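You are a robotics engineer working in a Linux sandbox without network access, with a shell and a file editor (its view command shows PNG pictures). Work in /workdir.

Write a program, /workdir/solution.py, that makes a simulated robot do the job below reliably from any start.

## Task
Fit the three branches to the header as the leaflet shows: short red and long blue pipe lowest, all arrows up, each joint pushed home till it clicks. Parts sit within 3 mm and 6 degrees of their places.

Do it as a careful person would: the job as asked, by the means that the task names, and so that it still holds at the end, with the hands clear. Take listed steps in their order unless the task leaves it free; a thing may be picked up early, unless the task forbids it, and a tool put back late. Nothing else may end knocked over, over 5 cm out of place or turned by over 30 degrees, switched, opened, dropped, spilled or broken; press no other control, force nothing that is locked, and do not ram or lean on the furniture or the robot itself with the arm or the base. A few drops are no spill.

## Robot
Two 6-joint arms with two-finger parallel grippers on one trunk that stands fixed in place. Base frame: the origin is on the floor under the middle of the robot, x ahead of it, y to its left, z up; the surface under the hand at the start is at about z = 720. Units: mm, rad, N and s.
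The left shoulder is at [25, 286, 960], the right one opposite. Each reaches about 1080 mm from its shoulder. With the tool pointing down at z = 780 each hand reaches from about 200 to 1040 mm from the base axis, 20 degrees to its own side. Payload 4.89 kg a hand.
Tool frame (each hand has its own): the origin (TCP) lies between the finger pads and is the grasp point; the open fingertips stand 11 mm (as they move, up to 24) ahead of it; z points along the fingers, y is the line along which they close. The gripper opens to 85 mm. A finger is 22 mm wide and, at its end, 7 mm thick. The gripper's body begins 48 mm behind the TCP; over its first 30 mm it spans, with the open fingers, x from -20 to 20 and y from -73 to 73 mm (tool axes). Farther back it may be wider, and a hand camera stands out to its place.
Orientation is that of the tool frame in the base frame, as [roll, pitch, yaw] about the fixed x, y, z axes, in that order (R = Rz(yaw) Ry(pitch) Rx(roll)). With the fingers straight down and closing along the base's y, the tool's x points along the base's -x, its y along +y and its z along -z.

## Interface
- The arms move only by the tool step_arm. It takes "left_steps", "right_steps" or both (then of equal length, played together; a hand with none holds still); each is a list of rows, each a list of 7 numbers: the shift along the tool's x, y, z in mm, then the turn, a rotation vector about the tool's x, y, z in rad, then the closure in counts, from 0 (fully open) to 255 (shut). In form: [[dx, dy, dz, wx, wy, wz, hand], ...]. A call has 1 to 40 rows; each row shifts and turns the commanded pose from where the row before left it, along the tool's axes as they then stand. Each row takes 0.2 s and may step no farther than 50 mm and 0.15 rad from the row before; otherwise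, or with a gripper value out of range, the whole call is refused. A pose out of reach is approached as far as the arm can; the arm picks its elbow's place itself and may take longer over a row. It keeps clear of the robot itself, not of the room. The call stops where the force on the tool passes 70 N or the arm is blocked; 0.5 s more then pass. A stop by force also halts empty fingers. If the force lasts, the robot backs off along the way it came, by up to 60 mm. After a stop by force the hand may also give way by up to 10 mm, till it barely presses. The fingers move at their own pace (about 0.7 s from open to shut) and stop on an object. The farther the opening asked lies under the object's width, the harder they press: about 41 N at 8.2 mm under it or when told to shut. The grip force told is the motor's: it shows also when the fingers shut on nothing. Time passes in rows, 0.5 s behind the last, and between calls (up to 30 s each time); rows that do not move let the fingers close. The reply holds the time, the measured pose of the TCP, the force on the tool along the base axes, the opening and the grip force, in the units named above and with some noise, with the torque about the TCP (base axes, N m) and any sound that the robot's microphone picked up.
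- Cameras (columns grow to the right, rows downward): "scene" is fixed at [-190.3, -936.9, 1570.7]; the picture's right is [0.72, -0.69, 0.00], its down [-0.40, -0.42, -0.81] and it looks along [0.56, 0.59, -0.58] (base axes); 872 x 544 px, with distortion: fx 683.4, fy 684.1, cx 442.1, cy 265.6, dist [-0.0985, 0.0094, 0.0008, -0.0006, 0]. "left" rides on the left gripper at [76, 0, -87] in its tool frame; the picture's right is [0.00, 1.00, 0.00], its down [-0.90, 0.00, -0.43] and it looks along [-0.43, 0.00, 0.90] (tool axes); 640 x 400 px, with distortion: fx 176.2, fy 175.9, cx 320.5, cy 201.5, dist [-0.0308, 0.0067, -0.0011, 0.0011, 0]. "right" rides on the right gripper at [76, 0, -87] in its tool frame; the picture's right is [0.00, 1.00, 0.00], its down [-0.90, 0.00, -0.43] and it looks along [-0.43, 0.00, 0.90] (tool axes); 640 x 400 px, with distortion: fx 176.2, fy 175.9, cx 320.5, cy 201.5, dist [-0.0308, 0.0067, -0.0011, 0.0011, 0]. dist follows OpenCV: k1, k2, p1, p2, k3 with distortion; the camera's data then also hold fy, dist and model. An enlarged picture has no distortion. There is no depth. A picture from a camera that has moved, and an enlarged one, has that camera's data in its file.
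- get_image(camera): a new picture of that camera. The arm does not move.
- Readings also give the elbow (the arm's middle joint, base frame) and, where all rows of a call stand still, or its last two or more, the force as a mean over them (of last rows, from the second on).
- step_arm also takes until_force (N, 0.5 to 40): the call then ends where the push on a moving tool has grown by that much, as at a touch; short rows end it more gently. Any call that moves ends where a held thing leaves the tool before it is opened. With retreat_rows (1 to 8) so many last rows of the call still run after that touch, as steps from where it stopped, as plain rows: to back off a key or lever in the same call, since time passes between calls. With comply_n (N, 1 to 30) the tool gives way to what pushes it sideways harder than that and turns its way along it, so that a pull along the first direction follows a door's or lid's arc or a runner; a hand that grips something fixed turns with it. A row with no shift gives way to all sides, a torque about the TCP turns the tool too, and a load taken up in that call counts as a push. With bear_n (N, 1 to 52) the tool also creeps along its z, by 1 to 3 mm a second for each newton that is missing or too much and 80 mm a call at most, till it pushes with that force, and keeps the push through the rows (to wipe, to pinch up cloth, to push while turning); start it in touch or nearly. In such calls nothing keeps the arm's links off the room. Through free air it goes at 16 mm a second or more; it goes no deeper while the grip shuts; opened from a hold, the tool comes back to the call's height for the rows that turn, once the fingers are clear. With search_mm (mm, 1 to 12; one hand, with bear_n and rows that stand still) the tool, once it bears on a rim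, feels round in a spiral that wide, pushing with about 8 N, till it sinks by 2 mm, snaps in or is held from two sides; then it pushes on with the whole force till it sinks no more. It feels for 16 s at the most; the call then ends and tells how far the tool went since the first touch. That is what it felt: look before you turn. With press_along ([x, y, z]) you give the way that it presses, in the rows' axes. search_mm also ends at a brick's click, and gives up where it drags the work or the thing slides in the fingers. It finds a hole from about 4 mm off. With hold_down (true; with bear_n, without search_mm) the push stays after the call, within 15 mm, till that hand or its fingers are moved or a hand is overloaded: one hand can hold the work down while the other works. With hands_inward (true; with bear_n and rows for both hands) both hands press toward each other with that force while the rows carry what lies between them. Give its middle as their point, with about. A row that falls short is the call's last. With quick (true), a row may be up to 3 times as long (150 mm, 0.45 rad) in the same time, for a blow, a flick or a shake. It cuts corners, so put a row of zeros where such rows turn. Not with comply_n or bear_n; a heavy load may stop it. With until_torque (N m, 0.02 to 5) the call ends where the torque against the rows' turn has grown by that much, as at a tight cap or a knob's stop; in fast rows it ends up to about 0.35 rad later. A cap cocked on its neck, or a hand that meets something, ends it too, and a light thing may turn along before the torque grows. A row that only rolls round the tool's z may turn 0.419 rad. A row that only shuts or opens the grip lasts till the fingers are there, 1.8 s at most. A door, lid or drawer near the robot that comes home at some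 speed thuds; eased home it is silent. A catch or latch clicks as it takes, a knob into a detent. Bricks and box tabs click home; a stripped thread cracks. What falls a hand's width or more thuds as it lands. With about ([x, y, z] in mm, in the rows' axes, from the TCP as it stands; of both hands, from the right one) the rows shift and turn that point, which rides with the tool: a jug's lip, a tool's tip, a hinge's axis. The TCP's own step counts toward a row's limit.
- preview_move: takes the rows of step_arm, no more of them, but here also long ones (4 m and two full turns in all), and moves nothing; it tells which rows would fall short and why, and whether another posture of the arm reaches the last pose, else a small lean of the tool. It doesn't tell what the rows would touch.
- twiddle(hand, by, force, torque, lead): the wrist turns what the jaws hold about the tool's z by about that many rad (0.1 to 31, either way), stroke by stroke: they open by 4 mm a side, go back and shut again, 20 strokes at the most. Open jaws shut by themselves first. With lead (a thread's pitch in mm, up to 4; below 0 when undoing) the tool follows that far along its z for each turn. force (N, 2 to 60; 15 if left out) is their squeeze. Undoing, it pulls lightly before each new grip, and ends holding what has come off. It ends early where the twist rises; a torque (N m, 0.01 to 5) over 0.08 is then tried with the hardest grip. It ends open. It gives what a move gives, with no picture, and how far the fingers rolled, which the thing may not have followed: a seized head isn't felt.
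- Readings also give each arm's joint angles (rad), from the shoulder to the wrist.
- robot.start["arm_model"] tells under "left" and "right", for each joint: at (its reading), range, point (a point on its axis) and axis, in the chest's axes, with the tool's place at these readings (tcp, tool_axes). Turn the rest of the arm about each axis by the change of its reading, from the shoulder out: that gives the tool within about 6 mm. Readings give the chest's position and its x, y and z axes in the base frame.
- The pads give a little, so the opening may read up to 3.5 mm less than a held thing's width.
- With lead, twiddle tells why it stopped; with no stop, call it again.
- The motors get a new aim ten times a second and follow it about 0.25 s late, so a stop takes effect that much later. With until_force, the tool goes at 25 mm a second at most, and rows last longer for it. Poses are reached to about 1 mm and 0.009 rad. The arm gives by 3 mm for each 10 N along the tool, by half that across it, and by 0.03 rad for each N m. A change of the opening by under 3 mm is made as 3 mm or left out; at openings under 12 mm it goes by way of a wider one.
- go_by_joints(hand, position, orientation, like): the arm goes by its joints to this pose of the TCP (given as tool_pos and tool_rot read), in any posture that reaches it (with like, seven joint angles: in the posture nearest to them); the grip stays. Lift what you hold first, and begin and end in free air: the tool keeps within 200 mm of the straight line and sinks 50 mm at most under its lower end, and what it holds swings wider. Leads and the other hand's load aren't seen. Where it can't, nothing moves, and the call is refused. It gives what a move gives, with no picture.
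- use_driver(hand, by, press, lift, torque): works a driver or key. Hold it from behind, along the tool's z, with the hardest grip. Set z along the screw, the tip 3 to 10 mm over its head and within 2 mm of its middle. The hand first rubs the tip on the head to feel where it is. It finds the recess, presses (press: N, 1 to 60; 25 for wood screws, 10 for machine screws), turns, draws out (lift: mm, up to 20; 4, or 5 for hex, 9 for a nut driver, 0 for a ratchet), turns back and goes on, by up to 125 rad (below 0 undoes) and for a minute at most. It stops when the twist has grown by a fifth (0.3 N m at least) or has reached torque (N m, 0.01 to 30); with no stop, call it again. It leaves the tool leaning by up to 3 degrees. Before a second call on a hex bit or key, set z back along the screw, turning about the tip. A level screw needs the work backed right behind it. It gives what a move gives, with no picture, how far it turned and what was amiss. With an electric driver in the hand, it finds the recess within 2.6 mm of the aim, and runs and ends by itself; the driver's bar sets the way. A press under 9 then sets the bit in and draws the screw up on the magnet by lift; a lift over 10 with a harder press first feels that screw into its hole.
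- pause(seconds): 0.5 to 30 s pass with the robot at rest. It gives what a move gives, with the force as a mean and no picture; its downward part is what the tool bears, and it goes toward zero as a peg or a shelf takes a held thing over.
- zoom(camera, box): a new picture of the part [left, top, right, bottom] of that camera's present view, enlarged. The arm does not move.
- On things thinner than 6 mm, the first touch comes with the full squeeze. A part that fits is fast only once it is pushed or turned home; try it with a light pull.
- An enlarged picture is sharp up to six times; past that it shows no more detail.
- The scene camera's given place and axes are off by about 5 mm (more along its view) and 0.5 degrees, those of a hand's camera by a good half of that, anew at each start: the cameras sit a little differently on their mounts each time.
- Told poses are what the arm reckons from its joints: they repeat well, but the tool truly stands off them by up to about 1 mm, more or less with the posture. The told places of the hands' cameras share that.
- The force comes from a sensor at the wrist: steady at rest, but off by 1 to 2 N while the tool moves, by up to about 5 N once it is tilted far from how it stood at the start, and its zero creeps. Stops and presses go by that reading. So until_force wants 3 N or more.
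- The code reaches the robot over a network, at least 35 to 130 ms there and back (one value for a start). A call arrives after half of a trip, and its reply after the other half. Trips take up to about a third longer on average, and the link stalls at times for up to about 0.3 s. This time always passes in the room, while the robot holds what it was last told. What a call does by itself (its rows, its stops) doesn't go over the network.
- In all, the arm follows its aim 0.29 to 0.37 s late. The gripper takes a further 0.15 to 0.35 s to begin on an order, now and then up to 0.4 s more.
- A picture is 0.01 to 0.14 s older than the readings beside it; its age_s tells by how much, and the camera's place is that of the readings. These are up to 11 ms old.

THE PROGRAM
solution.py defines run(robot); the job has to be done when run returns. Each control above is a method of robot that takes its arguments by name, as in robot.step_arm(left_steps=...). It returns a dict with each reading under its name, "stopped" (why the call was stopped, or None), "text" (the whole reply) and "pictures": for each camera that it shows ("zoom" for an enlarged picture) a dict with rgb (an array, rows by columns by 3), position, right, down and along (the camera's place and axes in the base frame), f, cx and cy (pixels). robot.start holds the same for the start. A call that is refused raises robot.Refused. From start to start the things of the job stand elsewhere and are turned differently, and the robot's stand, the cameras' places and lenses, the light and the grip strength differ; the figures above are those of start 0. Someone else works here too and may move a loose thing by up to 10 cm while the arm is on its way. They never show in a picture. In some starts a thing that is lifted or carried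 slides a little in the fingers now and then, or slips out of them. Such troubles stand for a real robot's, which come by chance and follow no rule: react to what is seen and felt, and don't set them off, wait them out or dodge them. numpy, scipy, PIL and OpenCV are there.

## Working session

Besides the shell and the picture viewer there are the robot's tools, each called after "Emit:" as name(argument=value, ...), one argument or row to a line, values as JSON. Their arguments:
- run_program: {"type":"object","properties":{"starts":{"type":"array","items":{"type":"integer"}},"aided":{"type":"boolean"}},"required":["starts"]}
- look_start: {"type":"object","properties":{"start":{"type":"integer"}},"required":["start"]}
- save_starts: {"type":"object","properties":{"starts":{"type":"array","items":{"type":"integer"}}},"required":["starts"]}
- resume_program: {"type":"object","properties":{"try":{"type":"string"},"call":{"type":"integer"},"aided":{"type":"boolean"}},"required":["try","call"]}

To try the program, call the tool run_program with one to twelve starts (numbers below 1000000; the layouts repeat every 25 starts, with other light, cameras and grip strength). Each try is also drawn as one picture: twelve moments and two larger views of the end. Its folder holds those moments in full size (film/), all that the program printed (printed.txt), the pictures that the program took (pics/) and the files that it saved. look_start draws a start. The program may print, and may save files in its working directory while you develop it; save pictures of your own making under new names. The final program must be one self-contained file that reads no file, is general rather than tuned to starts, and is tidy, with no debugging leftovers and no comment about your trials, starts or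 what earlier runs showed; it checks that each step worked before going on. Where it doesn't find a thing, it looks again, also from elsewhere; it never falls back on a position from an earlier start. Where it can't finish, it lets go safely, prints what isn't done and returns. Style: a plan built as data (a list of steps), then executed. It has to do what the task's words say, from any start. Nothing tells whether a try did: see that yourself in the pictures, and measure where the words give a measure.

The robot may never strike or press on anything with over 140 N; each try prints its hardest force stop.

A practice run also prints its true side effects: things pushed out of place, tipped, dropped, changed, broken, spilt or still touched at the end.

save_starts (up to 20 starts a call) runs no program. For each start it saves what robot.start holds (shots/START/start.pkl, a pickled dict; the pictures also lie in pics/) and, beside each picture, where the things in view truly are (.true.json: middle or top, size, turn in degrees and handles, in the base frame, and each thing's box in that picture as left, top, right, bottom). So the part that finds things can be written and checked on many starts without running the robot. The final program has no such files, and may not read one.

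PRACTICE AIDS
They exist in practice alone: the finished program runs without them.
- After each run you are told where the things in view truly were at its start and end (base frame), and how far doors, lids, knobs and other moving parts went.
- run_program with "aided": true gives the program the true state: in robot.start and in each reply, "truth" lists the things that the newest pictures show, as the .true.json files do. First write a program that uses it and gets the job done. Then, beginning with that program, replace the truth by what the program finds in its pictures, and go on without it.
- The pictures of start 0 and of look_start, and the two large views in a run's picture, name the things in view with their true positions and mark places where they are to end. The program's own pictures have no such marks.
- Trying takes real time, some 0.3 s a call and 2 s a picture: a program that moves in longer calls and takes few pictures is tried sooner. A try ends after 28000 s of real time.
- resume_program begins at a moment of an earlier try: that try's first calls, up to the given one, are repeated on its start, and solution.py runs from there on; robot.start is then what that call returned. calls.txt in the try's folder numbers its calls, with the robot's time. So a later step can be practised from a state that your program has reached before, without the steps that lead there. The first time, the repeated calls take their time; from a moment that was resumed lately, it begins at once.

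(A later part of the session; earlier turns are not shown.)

Emit:
run_program(
  starts=[26,27,31,32,33,34,36],
)

```text
start 26: the program ran to its end; ended at 1519 s after 978 calls; force stops 0; side effects: none; picture: runs/020_start26/film.png
truly, at the start (base frame, mm): short red pipe middle [712.0, 323.0, 731.0], turned 23.0 degrees; check valve middle [586.0, -324.0, 746.0], turned 176.0 degrees; long red pipe middle [448.0, 53.0, 743.0], turned 162.0 degrees; red stop end middle [792.0, -241.0, 734.0], turned 18.0 degrees; long blue pipe middle [617.0, 474.0, 731.0], turned 79.0 degrees; ball valve middle [522.0, -370.0, 734.0], turned -89.0 degrees; short blue pipe middle [677.0, 276.0, 743.0], turned -164.0 degrees; blue stop end middle [444.0, -63.0, 746.0], turned -137.0 degrees; thick grey pipe middle [530.0, 380.0, 743.0], turned -99.0 degrees; pipe reducer middle [615.0, -432.0, 733.0], turned -100.0 degrees; thin grey pipe middle [548.0, 340.0, 780.0], turned -90.0 degrees; white stop end middle [462.0, -281.0, 742.0], turned 127.0 degrees; header kit board middle [548.0, 20.0, 737.0], turned -90.0 degrees; header stand middle [538.0, 20.0, 768.0], turned -90.0 degrees; air vent middle [510.0, 524.0, 762.0], turned -90.0 degrees; leaflet middle [824.0, -10.0, 853.0], turned -92.0 degrees
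truly, at the end (base frame, mm): short red pipe middle [538.0, 115.0, 815.0], turned -101.0 degrees; check valve middle [538.0, 115.0, 860.0], turned -90.0 degrees; long red pipe middle [538.0, 115.0, 917.0], turned 83.0 degrees; long blue pipe middle [538.0, 20.0, 826.0], turned 143.0 degrees; ball valve middle [532.0, 20.0, 885.0], turned -89.0 degrees; short blue pipe middle [538.0, 20.0, 934.0], turned -135.0 degrees; blue stop end middle [538.0, 20.0, 963.0], turned -145.0 degrees; thick grey pipe middle [538.0, -75.0, 815.0], turned -128.0 degrees; pipe reducer middle [538.0, -75.0, 855.0], turned -106.0 degrees; thin grey pipe middle [538.0, -75.0, 906.0], turned 15.0 degrees; white stop end middle [538.0, -75.0, 946.0], turned 172.0 degrees; blue thermometer middle [448.0, 524.0, 743.0], turned -90.0 degrees; red thermometer middle [448.0, 596.0, 743.0], turned -90.0 degrees; air vent middle [510.0, 524.0, 762.0], turned -90.0 degrees; air vent middle [510.0, 596.0, 762.0], turned -90.0 degrees; square parts block middle [479.0, 560.0, 733.0], turned -90.0 degrees
fit the long blue pipe to the blue branch: the long blue pipe has moved
fit the short blue pipe to the blue branch: the short blue pipe does not sit well in the fingers
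All three branches are fitted.

start 27: the program ran to its end; ended at 1405 s after 785 calls; force stops 0; side effects: none; picture: runs/020_start27/film.png
truly, at the start (base frame, mm): short red pipe middle [647.0, 319.0, 743.0], turned -116.0 degrees; check valve middle [430.0, -193.0, 746.0], turned 167.0 degrees; long red pipe middle [461.0, 145.0, 743.0], turned -161.0 degrees; red stop end middle [389.0, -150.0, 734.0], turned 170.0 degrees; long blue pipe middle [658.0, 197.0, 743.0], turned -175.0 degrees; ball valve middle [394.0, -386.0, 739.0], turned 162.0 degrees; short blue pipe middle [421.0, 54.0, 743.0], turned 0.0 degrees; blue stop end middle [662.0, -467.0, 734.0], turned 126.0 degrees; thick grey pipe middle [451.0, 300.0, 743.0], turned 0.0 degrees; pipe reducer middle [633.0, -295.0, 745.0], turned 123.0 degrees; thin grey pipe middle [548.0, 290.0, 780.0], turned -90.0 degrees; white stop end middle [436.0, -59.0, 742.0], turned -126.0 degrees; header kit board middle [548.0, -30.0, 737.0], turned -90.0 degrees; header stand middle [538.0, -30.0, 768.0], turned -90.0 degrees; leaflet middle [804.0, 42.0, 853.0], turned -91.0 degrees; air vent middle [510.0, 474.0, 762.0], turned -90.0 degrees
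truly, at the end (base frame, mm): short red pipe middle [538.0, 65.0, 815.0], turned 168.0 degrees; check valve middle [538.0, 65.0, 860.0], turned 90.0 degrees; long red pipe middle [538.0, 65.0, 917.0], turned 171.0 degrees; red stop end middle [538.0, 65.0, 957.0], turned 124.0 degrees; long blue pipe middle [538.0, -30.0, 826.0], turned 152.0 degrees; ball valve middle [532.0, -30.0, 885.0], turned -90.0 degrees; short blue pipe middle [538.0, -30.0, 934.0], turned 145.0 degrees; blue stop end middle [538.0, -30.0, 963.0], turned 37.0 degrees; thick grey pipe middle [538.0, -125.0, 815.0], turned 166.0 degrees; pipe reducer middle [538.0, -125.0, 855.0], turned -175.0 degrees; thin grey pipe middle [538.0, -125.0, 906.0], turned 15.0 degrees; white stop end middle [538.0, -125.0, 946.0], turned -75.0 degrees; red thermometer middle [448.0, 546.0, 743.0], turned -90.0 degrees; air vent middle [510.0, 546.0, 762.0], turned -90.0 degrees; blue thermometer middle [448.0, 474.0, 743.0], turned -90.0 degrees; blue valve cap middle [433.0, 615.0, 735.0], turned -90.0 degrees
fit the white stop end to the white branch: the grip on the white stop end is not sound
All three branches are fitted.

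start 31: the program ran to its end; ended at 1077 s after 630 calls; force stops 0; side effects: none; picture: runs/020_start31/film.png
truly, at the start (base frame, mm): short red pipe middle [420.0, 79.0, 731.0], turned 54.0 degrees; check valve middle [538.0, -397.0, 746.0], turned -107.0 degrees; long red pipe middle [482.0, 189.0, 743.0], turned 157.0 degrees; red stop end middle [511.0, -158.0, 746.0], turned -93.0 degrees; long blue pipe middle [502.0, 367.0, 731.0], turned 86.0 degrees; ball valve middle [626.0, -367.0, 747.0], turned -86.0 degrees; short blue pipe middle [608.0, 359.0, 738.0], turned 45.0 degrees; blue stop end middle [495.0, -311.0, 746.0], turned -128.0 degrees; thick grey pipe middle [650.0, 338.0, 743.0], turned -97.0 degrees; pipe reducer middle [798.0, -378.0, 733.0], turned -170.0 degrees; thin grey pipe middle [598.0, 290.0, 780.0], turned -90.0 degrees; white stop end middle [556.0, -317.0, 742.0], turned -68.0 degrees; header kit board middle [598.0, -30.0, 737.0], turned -90.0 degrees; air vent middle [560.0, 474.0, 762.0], turned -90.0 degrees; header stand middle [588.0, -30.0, 768.0], turned -90.0 degrees; blue thermometer middle [498.0, 474.0, 743.0], turned -90.0 degrees
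truly, at the end (base frame, mm): short red pipe middle [588.0, 65.0, 815.0], turned -147.0 degrees; check valve middle [588.0, 65.0, 860.0], turned 90.0 degrees; long red pipe middle [588.0, 65.0, 917.0], turned 157.0 degrees; red stop end middle [588.0, 65.0, 957.0], turned -176.0 degrees; long blue pipe middle [588.0, -30.0, 826.0], turned 69.0 degrees; ball valve middle [582.0, -30.0, 885.0], turned -93.0 degrees; short blue pipe middle [588.0, -30.0, 934.0], turned 139.0 degrees; blue stop end middle [588.0, -30.0, 963.0], turned 161.0 degrees; thick grey pipe middle [588.0, -125.0, 815.0], turned -131.0 degrees; pipe reducer middle [588.0, -125.0, 855.0], turned 135.0 degrees; thin grey pipe middle [588.0, -125.0, 906.0], turned 45.0 degrees; white stop end middle [588.0, -125.0, 946.0], turned -131.0 degrees; red thermometer middle [498.0, 546.0, 743.0], turned -90.0 degrees; blue thermometer middle [498.0, 474.0, 743.0], turned -90.0 degrees; blue valve cap middle [483.0, 615.0, 735.0], turned -90.0 degrees; air vent middle [560.0, 546.0, 762.0], turned -90.0 degrees
All three branches are fitted.

start 32: the program ran to its end; ended at 1173 s after 704 calls; force stops 0; side effects: none; picture: runs/020_start32/film.png
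truly, at the start (base frame, mm): short red pipe middle [704.0, 404.0, 731.0], turned 86.0 degrees; check valve middle [485.0, -196.0, 734.0], turned -139.0 degrees; long red pipe middle [555.0, 381.0, 743.0], turned -91.0 degrees; red stop end middle [522.0, -301.0, 746.0], turned 165.0 degrees; long blue pipe middle [760.0, 416.0, 731.0], turned 74.0 degrees; ball valve middle [554.0, -242.0, 746.0], turned 99.0 degrees; short blue pipe middle [542.0, 111.0, 743.0], turned 68.0 degrees; blue stop end middle [544.0, -108.0, 746.0], turned -32.0 degrees; thick grey pipe middle [432.0, 294.0, 731.0], turned 177.0 degrees; pipe reducer middle [606.0, -427.0, 733.0], turned -36.0 degrees; thin grey pipe middle [648.0, 340.0, 780.0], turned -90.0 degrees; white stop end middle [703.0, -340.0, 742.0], turned -172.0 degrees; header stand middle [638.0, 20.0, 768.0], turned -90.0 degrees; header kit board middle [648.0, 20.0, 737.0], turned -90.0 degrees; air vent middle [610.0, 524.0, 762.0], turned -90.0 degrees; blue thermometer middle [548.0, 524.0, 743.0], turned -90.0 degrees
truly, at the end (base frame, mm): short red pipe middle [638.0, 115.0, 815.0], turned 165.0 degrees; check valve middle [638.0, 115.0, 860.0], turned -90.0 degrees; long red pipe middle [638.0, 115.0, 917.0], turned 134.0 degrees; red stop end middle [638.0, 115.0, 957.0], turned 145.0 degrees; long blue pipe middle [638.0, 20.0, 826.0], turned 174.0 degrees; ball valve middle [631.0, 20.0, 885.0], turned -89.0 degrees; short blue pipe middle [638.0, 20.0, 934.0], turned -134.0 degrees; blue stop end middle [638.0, 20.0, 963.0], turned -106.0 degrees; thick grey pipe middle [638.0, -75.0, 815.0], turned 147.0 degrees; pipe reducer middle [638.0, -75.0, 855.0], turned -59.0 degrees; thin grey pipe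 middle [638.0, -75.0, 906.0], turned 45.0 degrees; white stop end middle [638.0, -75.0, 946.0], turned -110.0 degrees; red thermometer middle [548.0, 596.0, 743.0], turned -90.0 degrees; blue thermometer middle [548.0, 524.0, 743.0], turned -90.0 degrees; blue valve cap middle [533.0, 665.0, 735.0], turned -90.0 degrees; air vent middle [610.0, 596.0, 762.0], turned -90.0 degrees
fit the white stop end to the white branch: the part slipped out of the right hand
All three branches are fitted.

start 33: the program ran to its end; ended at 1094 s after 629 calls; force stops 0; side effects: none; picture: runs/020_start33/film.png
truly, at the start (base frame, mm): short red pipe middle [808.0, 374.0, 731.0], turned 65.0 degrees; check valve middle [821.0, -329.0, 746.0], turned 3.0 degrees; long red pipe middle [606.0, -13.0, 743.0], turned -31.0 degrees; red stop end middle [659.0, -510.0, 734.0], turned -128.0 degrees; long blue pipe middle [821.0, 264.0, 743.0], turned -135.0 degrees; ball valve middle [764.0, -257.0, 746.0], turned -159.0 degrees; short blue pipe middle [608.0, 352.0, 740.0], turned 52.0 degrees; blue stop end middle [532.0, -333.0, 734.0], turned 152.0 degrees; thick grey pipe middle [663.0, 176.0, 743.0], turned -99.0 degrees; pipe reducer middle [790.0, -439.0, 733.0], turned -107.0 degrees; thin grey pipe middle [698.0, 290.0, 780.0], turned -90.0 degrees; white stop end middle [589.0, -165.0, 742.0], turned -64.0 degrees; air vent middle [660.0, 474.0, 762.0], turned -90.0 degrees; blue thermometer middle [598.0, 474.0, 743.0], turned -90.0 degrees; header kit board middle [698.0, -30.0, 737.0], turned -90.0 degrees; header stand middle [688.0, -30.0, 768.0], turned -90.0 degrees
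truly, at the end (base frame, mm): short red pipe middle [688.0, 65.0, 815.0], turned 11.0 degrees; check valve middle [688.0, 65.0, 860.0], turned -90.0 degrees; long red pipe middle [688.0, 65.0, 917.0], turned 171.0 degrees; red stop end middle [688.0, 65.0, 957.0], turned 54.0 degrees; long blue pipe middle [688.0, -30.0, 826.0], turned 139.0 degrees; ball valve middle [682.0, -30.0, 885.0], turned -90.0 degrees; short blue pipe middle [688.0, -30.0, 934.0], turned 144.0 degrees; blue stop end middle [688.0, -30.0, 963.0], turned -15.0 degrees; thick grey pipe middle [688.0, -125.0, 815.0], turned -154.0 degrees; pipe reducer middle [688.0, -125.0, 855.0], turned -35.0 degrees; thin grey pipe middle [688.0, -125.0, 906.0], turned 21.0 degrees; white stop end middle [688.0, -125.0, 946.0], turned -114.0 degrees; red thermometer middle [598.0, 546.0, 743.0], turned -90.0 degrees; blue valve cap middle [583.0, 615.0, 735.0], turned -90.0 degrees; blue thermometer middle [598.0, 474.0, 743.0], turned -90.0 degrees; blue valve cap middle [583.0, 680.0, 735.0], turned -90.0 degrees
All three branches are fitted.

start 34: the program ran to its end; ended at 1344 s after 810 calls; force stops 0; side effects: none; picture: runs/020_start34/film.png
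truly, at the start (base frame, mm): short red pipe middle [748.0, 279.0, 738.0], turned -68.0 degrees; check valve middle [624.0, -350.0, 734.0], turned 70.0 degrees; long red pipe middle [376.0, 446.0, 731.0], turned -177.0 degrees; red stop end middle [557.0, -166.0, 746.0], turned 158.0 degrees; long blue pipe middle [716.0, 344.0, 743.0], turned 146.0 degrees; ball valve middle [716.0, -267.0, 746.0], turned 112.0 degrees; short blue pipe middle [484.0, 181.0, 743.0], turned -44.0 degrees; blue stop end middle [469.0, -18.0, 746.0], turned -43.0 degrees; thick grey pipe middle [488.0, 293.0, 743.0], turned 6.0 degrees; pipe reducer middle [741.0, -183.0, 739.0], turned 59.0 degrees; thin grey pipe middle [598.0, 390.0, 780.0], turned -90.0 degrees; white stop end middle [483.0, -106.0, 742.0], turned 56.0 degrees; header stand middle [588.0, 70.0, 768.0], turned -90.0 degrees; header kit board middle [598.0, 70.0, 737.0], turned -90.0 degrees; air vent middle [560.0, 574.0, 762.0], turned -90.0 degrees; blue thermometer middle [498.0, 574.0, 743.0], turned -90.0 degrees
truly, at the end (base frame, mm): short red pipe middle [588.0, 165.0, 815.0], turned 78.0 degrees; check valve middle [588.0, 165.0, 860.0], turned 90.0 degrees; long red pipe middle [588.0, 165.0, 917.0], turned -56.0 degrees; red stop end middle [588.0, 165.0, 957.0], turned -170.0 degrees; long blue pipe middle [588.0, 70.0, 826.0], turned 155.0 degrees; ball valve middle [581.0, 70.0, 885.0], turned -91.0 degrees; short blue pipe middle [588.0, 70.0, 934.0], turned -156.0 degrees; blue stop end middle [588.0, 70.0, 963.0], turned -167.0 degrees; thick grey pipe middle [588.0, -25.0, 815.0], turned -90.0 degrees; pipe reducer middle [588.0, -25.0, 855.0], turned -166.0 degrees; thin grey pipe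 middle [588.0, -25.0, 906.0], turned 14.0 degrees; white stop end middle [588.0, -25.0, 946.0], turned -146.0 degrees; blue thermometer middle [498.0, 574.0, 743.0], turned -90.0 degrees; red thermometer middle [498.0, 646.0, 743.0], turned -90.0 degrees; air vent middle [560.0, 574.0, 762.0], turned -90.0 degrees; air vent middle [560.0, 646.0, 762.0], turned -90.0 degrees
fit the short blue pipe to the blue branch: the short blue pipe does not sit well in the fingers
fit the red stop end to the red branch: the red stop end has moved
All three branches are fitted.

start 36: the program ran to its end; ended at 1177 s after 678 calls; force stops 0; side effects: none; picture: runs/020_start36/film.png
truly, at the start (base frame, mm): short red pipe middle [533.0, 323.0, 743.0], turned -38.0 degrees; check valve middle [546.0, -333.0, 734.0], turned -94.0 degrees; long red pipe middle [522.0, 408.0, 743.0], turned -161.0 degrees; red stop end middle [534.0, 55.0, 746.0], turned -90.0 degrees; long blue pipe middle [763.0, 377.0, 743.0], turned -22.0 degrees; ball valve middle [494.0, -75.0, 739.0], turned 160.0 degrees; short blue pipe middle [545.0, 276.0, 743.0], turned -23.0 degrees; blue stop end middle [594.0, -149.0, 746.0], turned 131.0 degrees; thick grey pipe middle [657.0, 528.0, 731.0], turned 69.0 degrees; pipe reducer middle [767.0, -229.0, 745.0], turned -54.0 degrees; thin grey pipe middle [648.0, 390.0, 780.0], turned -90.0 degrees; white stop end middle [612.0, -214.0, 742.0], turned -89.0 degrees; air vent middle [610.0, 574.0, 762.0], turned -90.0 degrees; header stand middle [638.0, 70.0, 768.0], turned -90.0 degrees; blue thermometer middle [548.0, 574.0, 743.0], turned -90.0 degrees; air vent middle [610.0, 646.0, 762.0], turned -90.0 degrees
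truly, at the end (base frame, mm): short red pipe middle [638.0, 165.0, 815.0], turned 126.0 degrees; check valve middle [638.0, 165.0, 860.0], turned 90.0 degrees; long red pipe middle [638.0, 165.0, 917.0], turned 155.0 degrees; red stop end middle [638.0, 165.0, 957.0], turned 37.0 degrees; long blue pipe middle [638.0, 70.0, 826.0], turned 141.0 degrees; ball valve middle [632.0, 70.0, 885.0], turned -88.0 degrees; short blue pipe middle [638.0, 70.0, 934.0], turned 162.0 degrees; blue stop end middle [638.0, 70.0, 963.0], turned -165.0 degrees; thick grey pipe middle [638.0, -25.0, 815.0], turned 102.0 degrees; pipe reducer middle [638.0, -25.0, 855.0], turned -153.0 degrees; thin grey pipe middle [638.0, -25.0, 906.0], turned 15.0 degrees; white stop end middle [638.0, -25.0, 946.0], turned 178.0 degrees; blue thermometer middle [548.0, 574.0, 743.0], turned -90.0 degrees; red thermometer middle [548.0, 646.0, 743.0], turned -90.0 degrees; air vent middle [610.0, 574.0, 762.0], turned -90.0 degrees; air vent middle [610.0, 646.0, 762.0], turned -90.0 degrees
fit the red stop end to the red branch: the red stop end has moved
All three branches are fitted.
```

```bash
cd /workdir; cp solution.py v/sol_020.py
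N(){ grep -v -e found -e faces runs/020_start$1/notes.txt | cut -c1-170; }
N 26 | awk '/== fit the red stop/{p=1} /== fit the white/{p=0} p'; echo; N 26 | grep -B14 -A3 'does not sit'; echo; N 34 | grep -B14 -A3 'does not sit'; echo;  N 27 | grep -B6 -A6 'not sound'; echo; N 31 | awk '/== fit the ball/{p=1} /== fit the check/{p=0} p'
```

```text
== fit the red stop end to the red branch 1238.8
  inspect red stop end [ 254.19 -260.84   13.96] [-0.31  0.95  0.01] 0.89 0.74
  pick red stop end right Grip 1.5 s -15.0 th 120.0 reach 6 False open 43
  last look [-0.55  0.48 -0.  ] [0.72]
  down [ 0.05 -0.37  0.34] False [ 1.2 -1.1  1.1]
  shut 26.9 27.0 [ 0.9 -1.3  0.8] 38.7
  in hand [ 0.17  0.47 -0.08] 0.89 [0.65]
  way 4 [] 24 [62. 74. 70. 67.]
  in hand [-0.26 -0.58  0.09] 0.44 [0.77]
  laid [0.01 0.09 0.95] True [  80.   -228.     26.62]
  inspect red stop end [  78.59 -230.23   26.42] [0.   1.   0.01] 0.79 0.7
  pick red stop end right Grip 2.14 s -5.0 th 69.0 reach 6 False open 43
  last look [0.04 0.22 0.  ] [0.64]
  down [ 0.08 -0.7   0.41] False [-0.4  0.2  0.7]
  shut 26.9 27.0 [-0.7  0.4  1.1] 38.9
  in hand [-1.06 -0.5   0.79] 2.73 [0.64]
  way 4 [0] 109 [ 74.  74.  74.  74.  74.  74.  74.  74.  74.  74.  74.  74.  74. 111. 156. 201. 246. 284. 280.]
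  in hand [-1.06 -0.29  0.32] 0.23 [0.72]
  line up [-1.83 -0.08 -1.88] 3.05 [0.7  0.66] base [0.15 0.38 0.49] [1.12 0.91]
  line up [ 0.66 -0.29 -0.35] 0.07 [0.7  0.66] base [0.17 0.27 0.33] [1.11 0.81]
  lower 20.05 8 [-0.23  0.14  7.09] [-2.  -1.9  1.8] False False
  lower 12.59 26 [-0.72 -0.51  1.74] [-1.5 -1.  17.7] False False
  lower 7.24 34 [-1.12 -0.45  0.72] [-1.8 -2.  32.4] False True
  in joint [ 0.27 -0.02  1.18] 0.51 spin 0.0 [0.87 0.84]

  in hand [ 1.38 -0.53 -0.11] 0.7 [0.76]
  line up [-0.39  0.45 -0.79] 1.59 [0.76 0.7 ] base [-0.09 -0.16  0.73] [0.87 0.83]
  line up [-0.13  0.37  0.95] 0.11 [0.73 0.68] base [0.11 0.07 0.22] [0.95 0.79]
  lower 20.25 8 [-0.21  0.22  8.55] [-1.9 -0.4  2. ] False False
  lower 14.05 26 [-0.66  0.31  1.46] [-3.4 -1.1 18.6] False False
  lower 6.96 34 [-1.06 -0.07  0.57] [-4.4 -4.4 31. ] False True
  in joint [0.17 0.06 0.74] 0.01 spin -0.0 [0.81 0.68]
== fit the short blue pipe to the blue branch 801.2
  inspect short blue pipe [138.85 255.42  22.91] [ 0.27 -0.96 -0.01] 1.02 0.48
  pick short blue pipe left Grip 0.6 s 2.31 th 62.0 reach 4 False open 38
  last look [-0.13 -0.03  0.  ] [1.03]
  down [ 0.35  0.65 -0.06] False [2.  0.7 1.5]
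  shut 21.6 22.0 [2.3 0.6 0.9] 39.3
  in hand [-0.09  0.75  0.2 ] 0.62 [0.97]
!! fit the short blue pipe to the blue branch: the short blue pipe does not sit well in the fingers
  way 4 [0] 99 [103.  76.  90.  95. 140. 150. 130.  85.  70.  60.  50.  50.  94. 110.  72.  50.  50.]
  in hand [ 0.65 -0.15  0.33] 0.52 [0.98]
  laid [-0.29  0.06 -0.31] True [-176.   76.   11.]

  way 4 [0] 53 [ 70.  70.  80.  90. 100. 120. 153. 195. 200.]
  in hand [-1.59  0.94  0.26] 1.1 [0.84]
  line up [-0.55  0.01 -1.32] 0.12 [0.82 0.74] base [-0.13  0.14  1.05] [0.81 0.63]
  lower 20.15 8 [0.25 0.24 8.75] [-0.7 -1.2 -0.8] False False
  lower 14.25 26 [-0.01  0.36  1.  ] [-1.5 -0.4 11.2] False False
  lower 6.5 34 [-0.08  0.17 -0.35] [-2.6 -0.4 23.3] False True
  in joint [-0.11  0.37  1.18] 0.09 spin -0.0 [0.83 0.73]
== fit the short blue pipe to the blue branch 691.0
  inspect short blue pipe [-104.35  110.69   22.68] [-0.68 -0.73 -0.01] 0.8 0.43
  pick short blue pipe left Grip 0.57 s 2.31 th 62.0 reach 4 False open 38
  last look [1.58 0.04 0.  ] [0.99]
  down [-0.29  0.27  0.29] False [-0.8 -1.5  1.3]
  shut 21.5 22.0 [-1.3 -1.6  0.8] 36.6
  in hand [ 0.23  1.87 -0.32] 0.52 [0.88]
!! fit the short blue pipe to the blue branch: the short blue pipe does not sit well in the fingers
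  way 4 [0] 61 [103.  59.  69.  69.  69.  69.  69.  69.  59.  59.  49.]
  in hand [-1.19  0.28 -0.43] 0.48 [0.89]
  laid [-0.05 -0.19 -0.41] True [-176.   60.   11.]

== fit the white stop end to the white branch 1173.3
  inspect white stop end [-101.58  -28.76   22.39] [ 0.81 -0.58  0.02] 0.79 0.2
  pick white stop end right Grip 0.46 s 0.0 th 105.0 reach 6 False open 36
  last look [ 0.22  0.18 -0.  ] [0.64]
  down [ 0.64  0.35 -0.37] False [ 0.5 -0.3  0.5]
  shut 0.0 20.0 [ 0.8  0.  -0.1] 31.0
!! fit the white stop end to the white branch: the grip on the white stop end is not sound
== fit the white stop end to the white branch 1226.0
  inspect white stop end [-67.54 -92.6   22.54] [-0.18 -0.98  0.05] 0.74 0.25
  pick white stop end left Grip 2.59 s 5.0 th 75.0 reach 2 False open 36
  last look [-0.35 -0.21 -0.01] [0.74]
  down [0.56 0.1  0.67] False [-0.5 -0.2  0.1]
  shut 19.9 19.6 [-0.6 -0.3  0.1] 38.0

== fit the ball valve to the blue branch 349.5
  inspect ball valve [  38.06 -342.66   26.03] [1.   0.05 0.01] 0.79 0.6
  pick ball valve right Grip 3.04 s 24.93 th 48.0 reach 2 False open 43
  last look [ 0.16 -0.17  0.  ] [0.73]
  down [-0.5  -0.48  0.09] False [ 1.1  0.2 -0.2]
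  shut 26.4 27.0 [1.1 0.2 0. ] 28.5
  in hand [ 0.18 -0.19  0.28] 1.0 [0.87]
  way 4 [0] 109 [ 78.  93.  93.  93.  83.  73.  83.  93.  83.  83.  90.  97. 113. 113. 137. 183. 228. 243. 247.]
  in hand [ 0.37 -0.45  0.87] 0.29 [0.86]
  line up [ 0.03 -0.3  -0.21] 1.26 [0.83 0.55] base [-0.4   0.52 -0.22] [0.77 0.74]
  lower 20.44 8 [-0.1   0.34  8.44] [ 1.9 -0.4 -0.8] False False
  spin 0.19 [0.8  0.61]
  lower 13.94 26 [0.36 0.52 0.93] [ 1.4 -0.7 16.3] False False
  lower 6.43 34 [ 0.2   0.83 -1.68] [-0.8 -0.6 24.5] False True
  in joint [-0.32  0.56  0.34] 3.62 spin -3.62 [0.8  0.68]
```

```bash
cd /workdir && ls && wc -l src/*.py && cat build.sh
```

```text
build.sh
core.py
dev
ed.py
exp_lib.py
mont.py
pics
runs
shots
solution.py
src
start0
v
  131 src/a_geom.py
  224 src/b_kit.py
  221 src/c_arm.py
  194 src/d_vision.py
  281 src/e_find.py
  258 src/f_grip.py
  295 src/g_bench.py
  410 src/h_work.py
   42 src/i_plan.py
   42 src/z_run.py
 2098 total
#!/bin/bash
# build.sh [dev tail]: concatenates the sources into solution.py
cd /workdir; cat src/[a-y]_*.py > core.py; cat core.py ${1:-src/z_run.py} > solution.py
```

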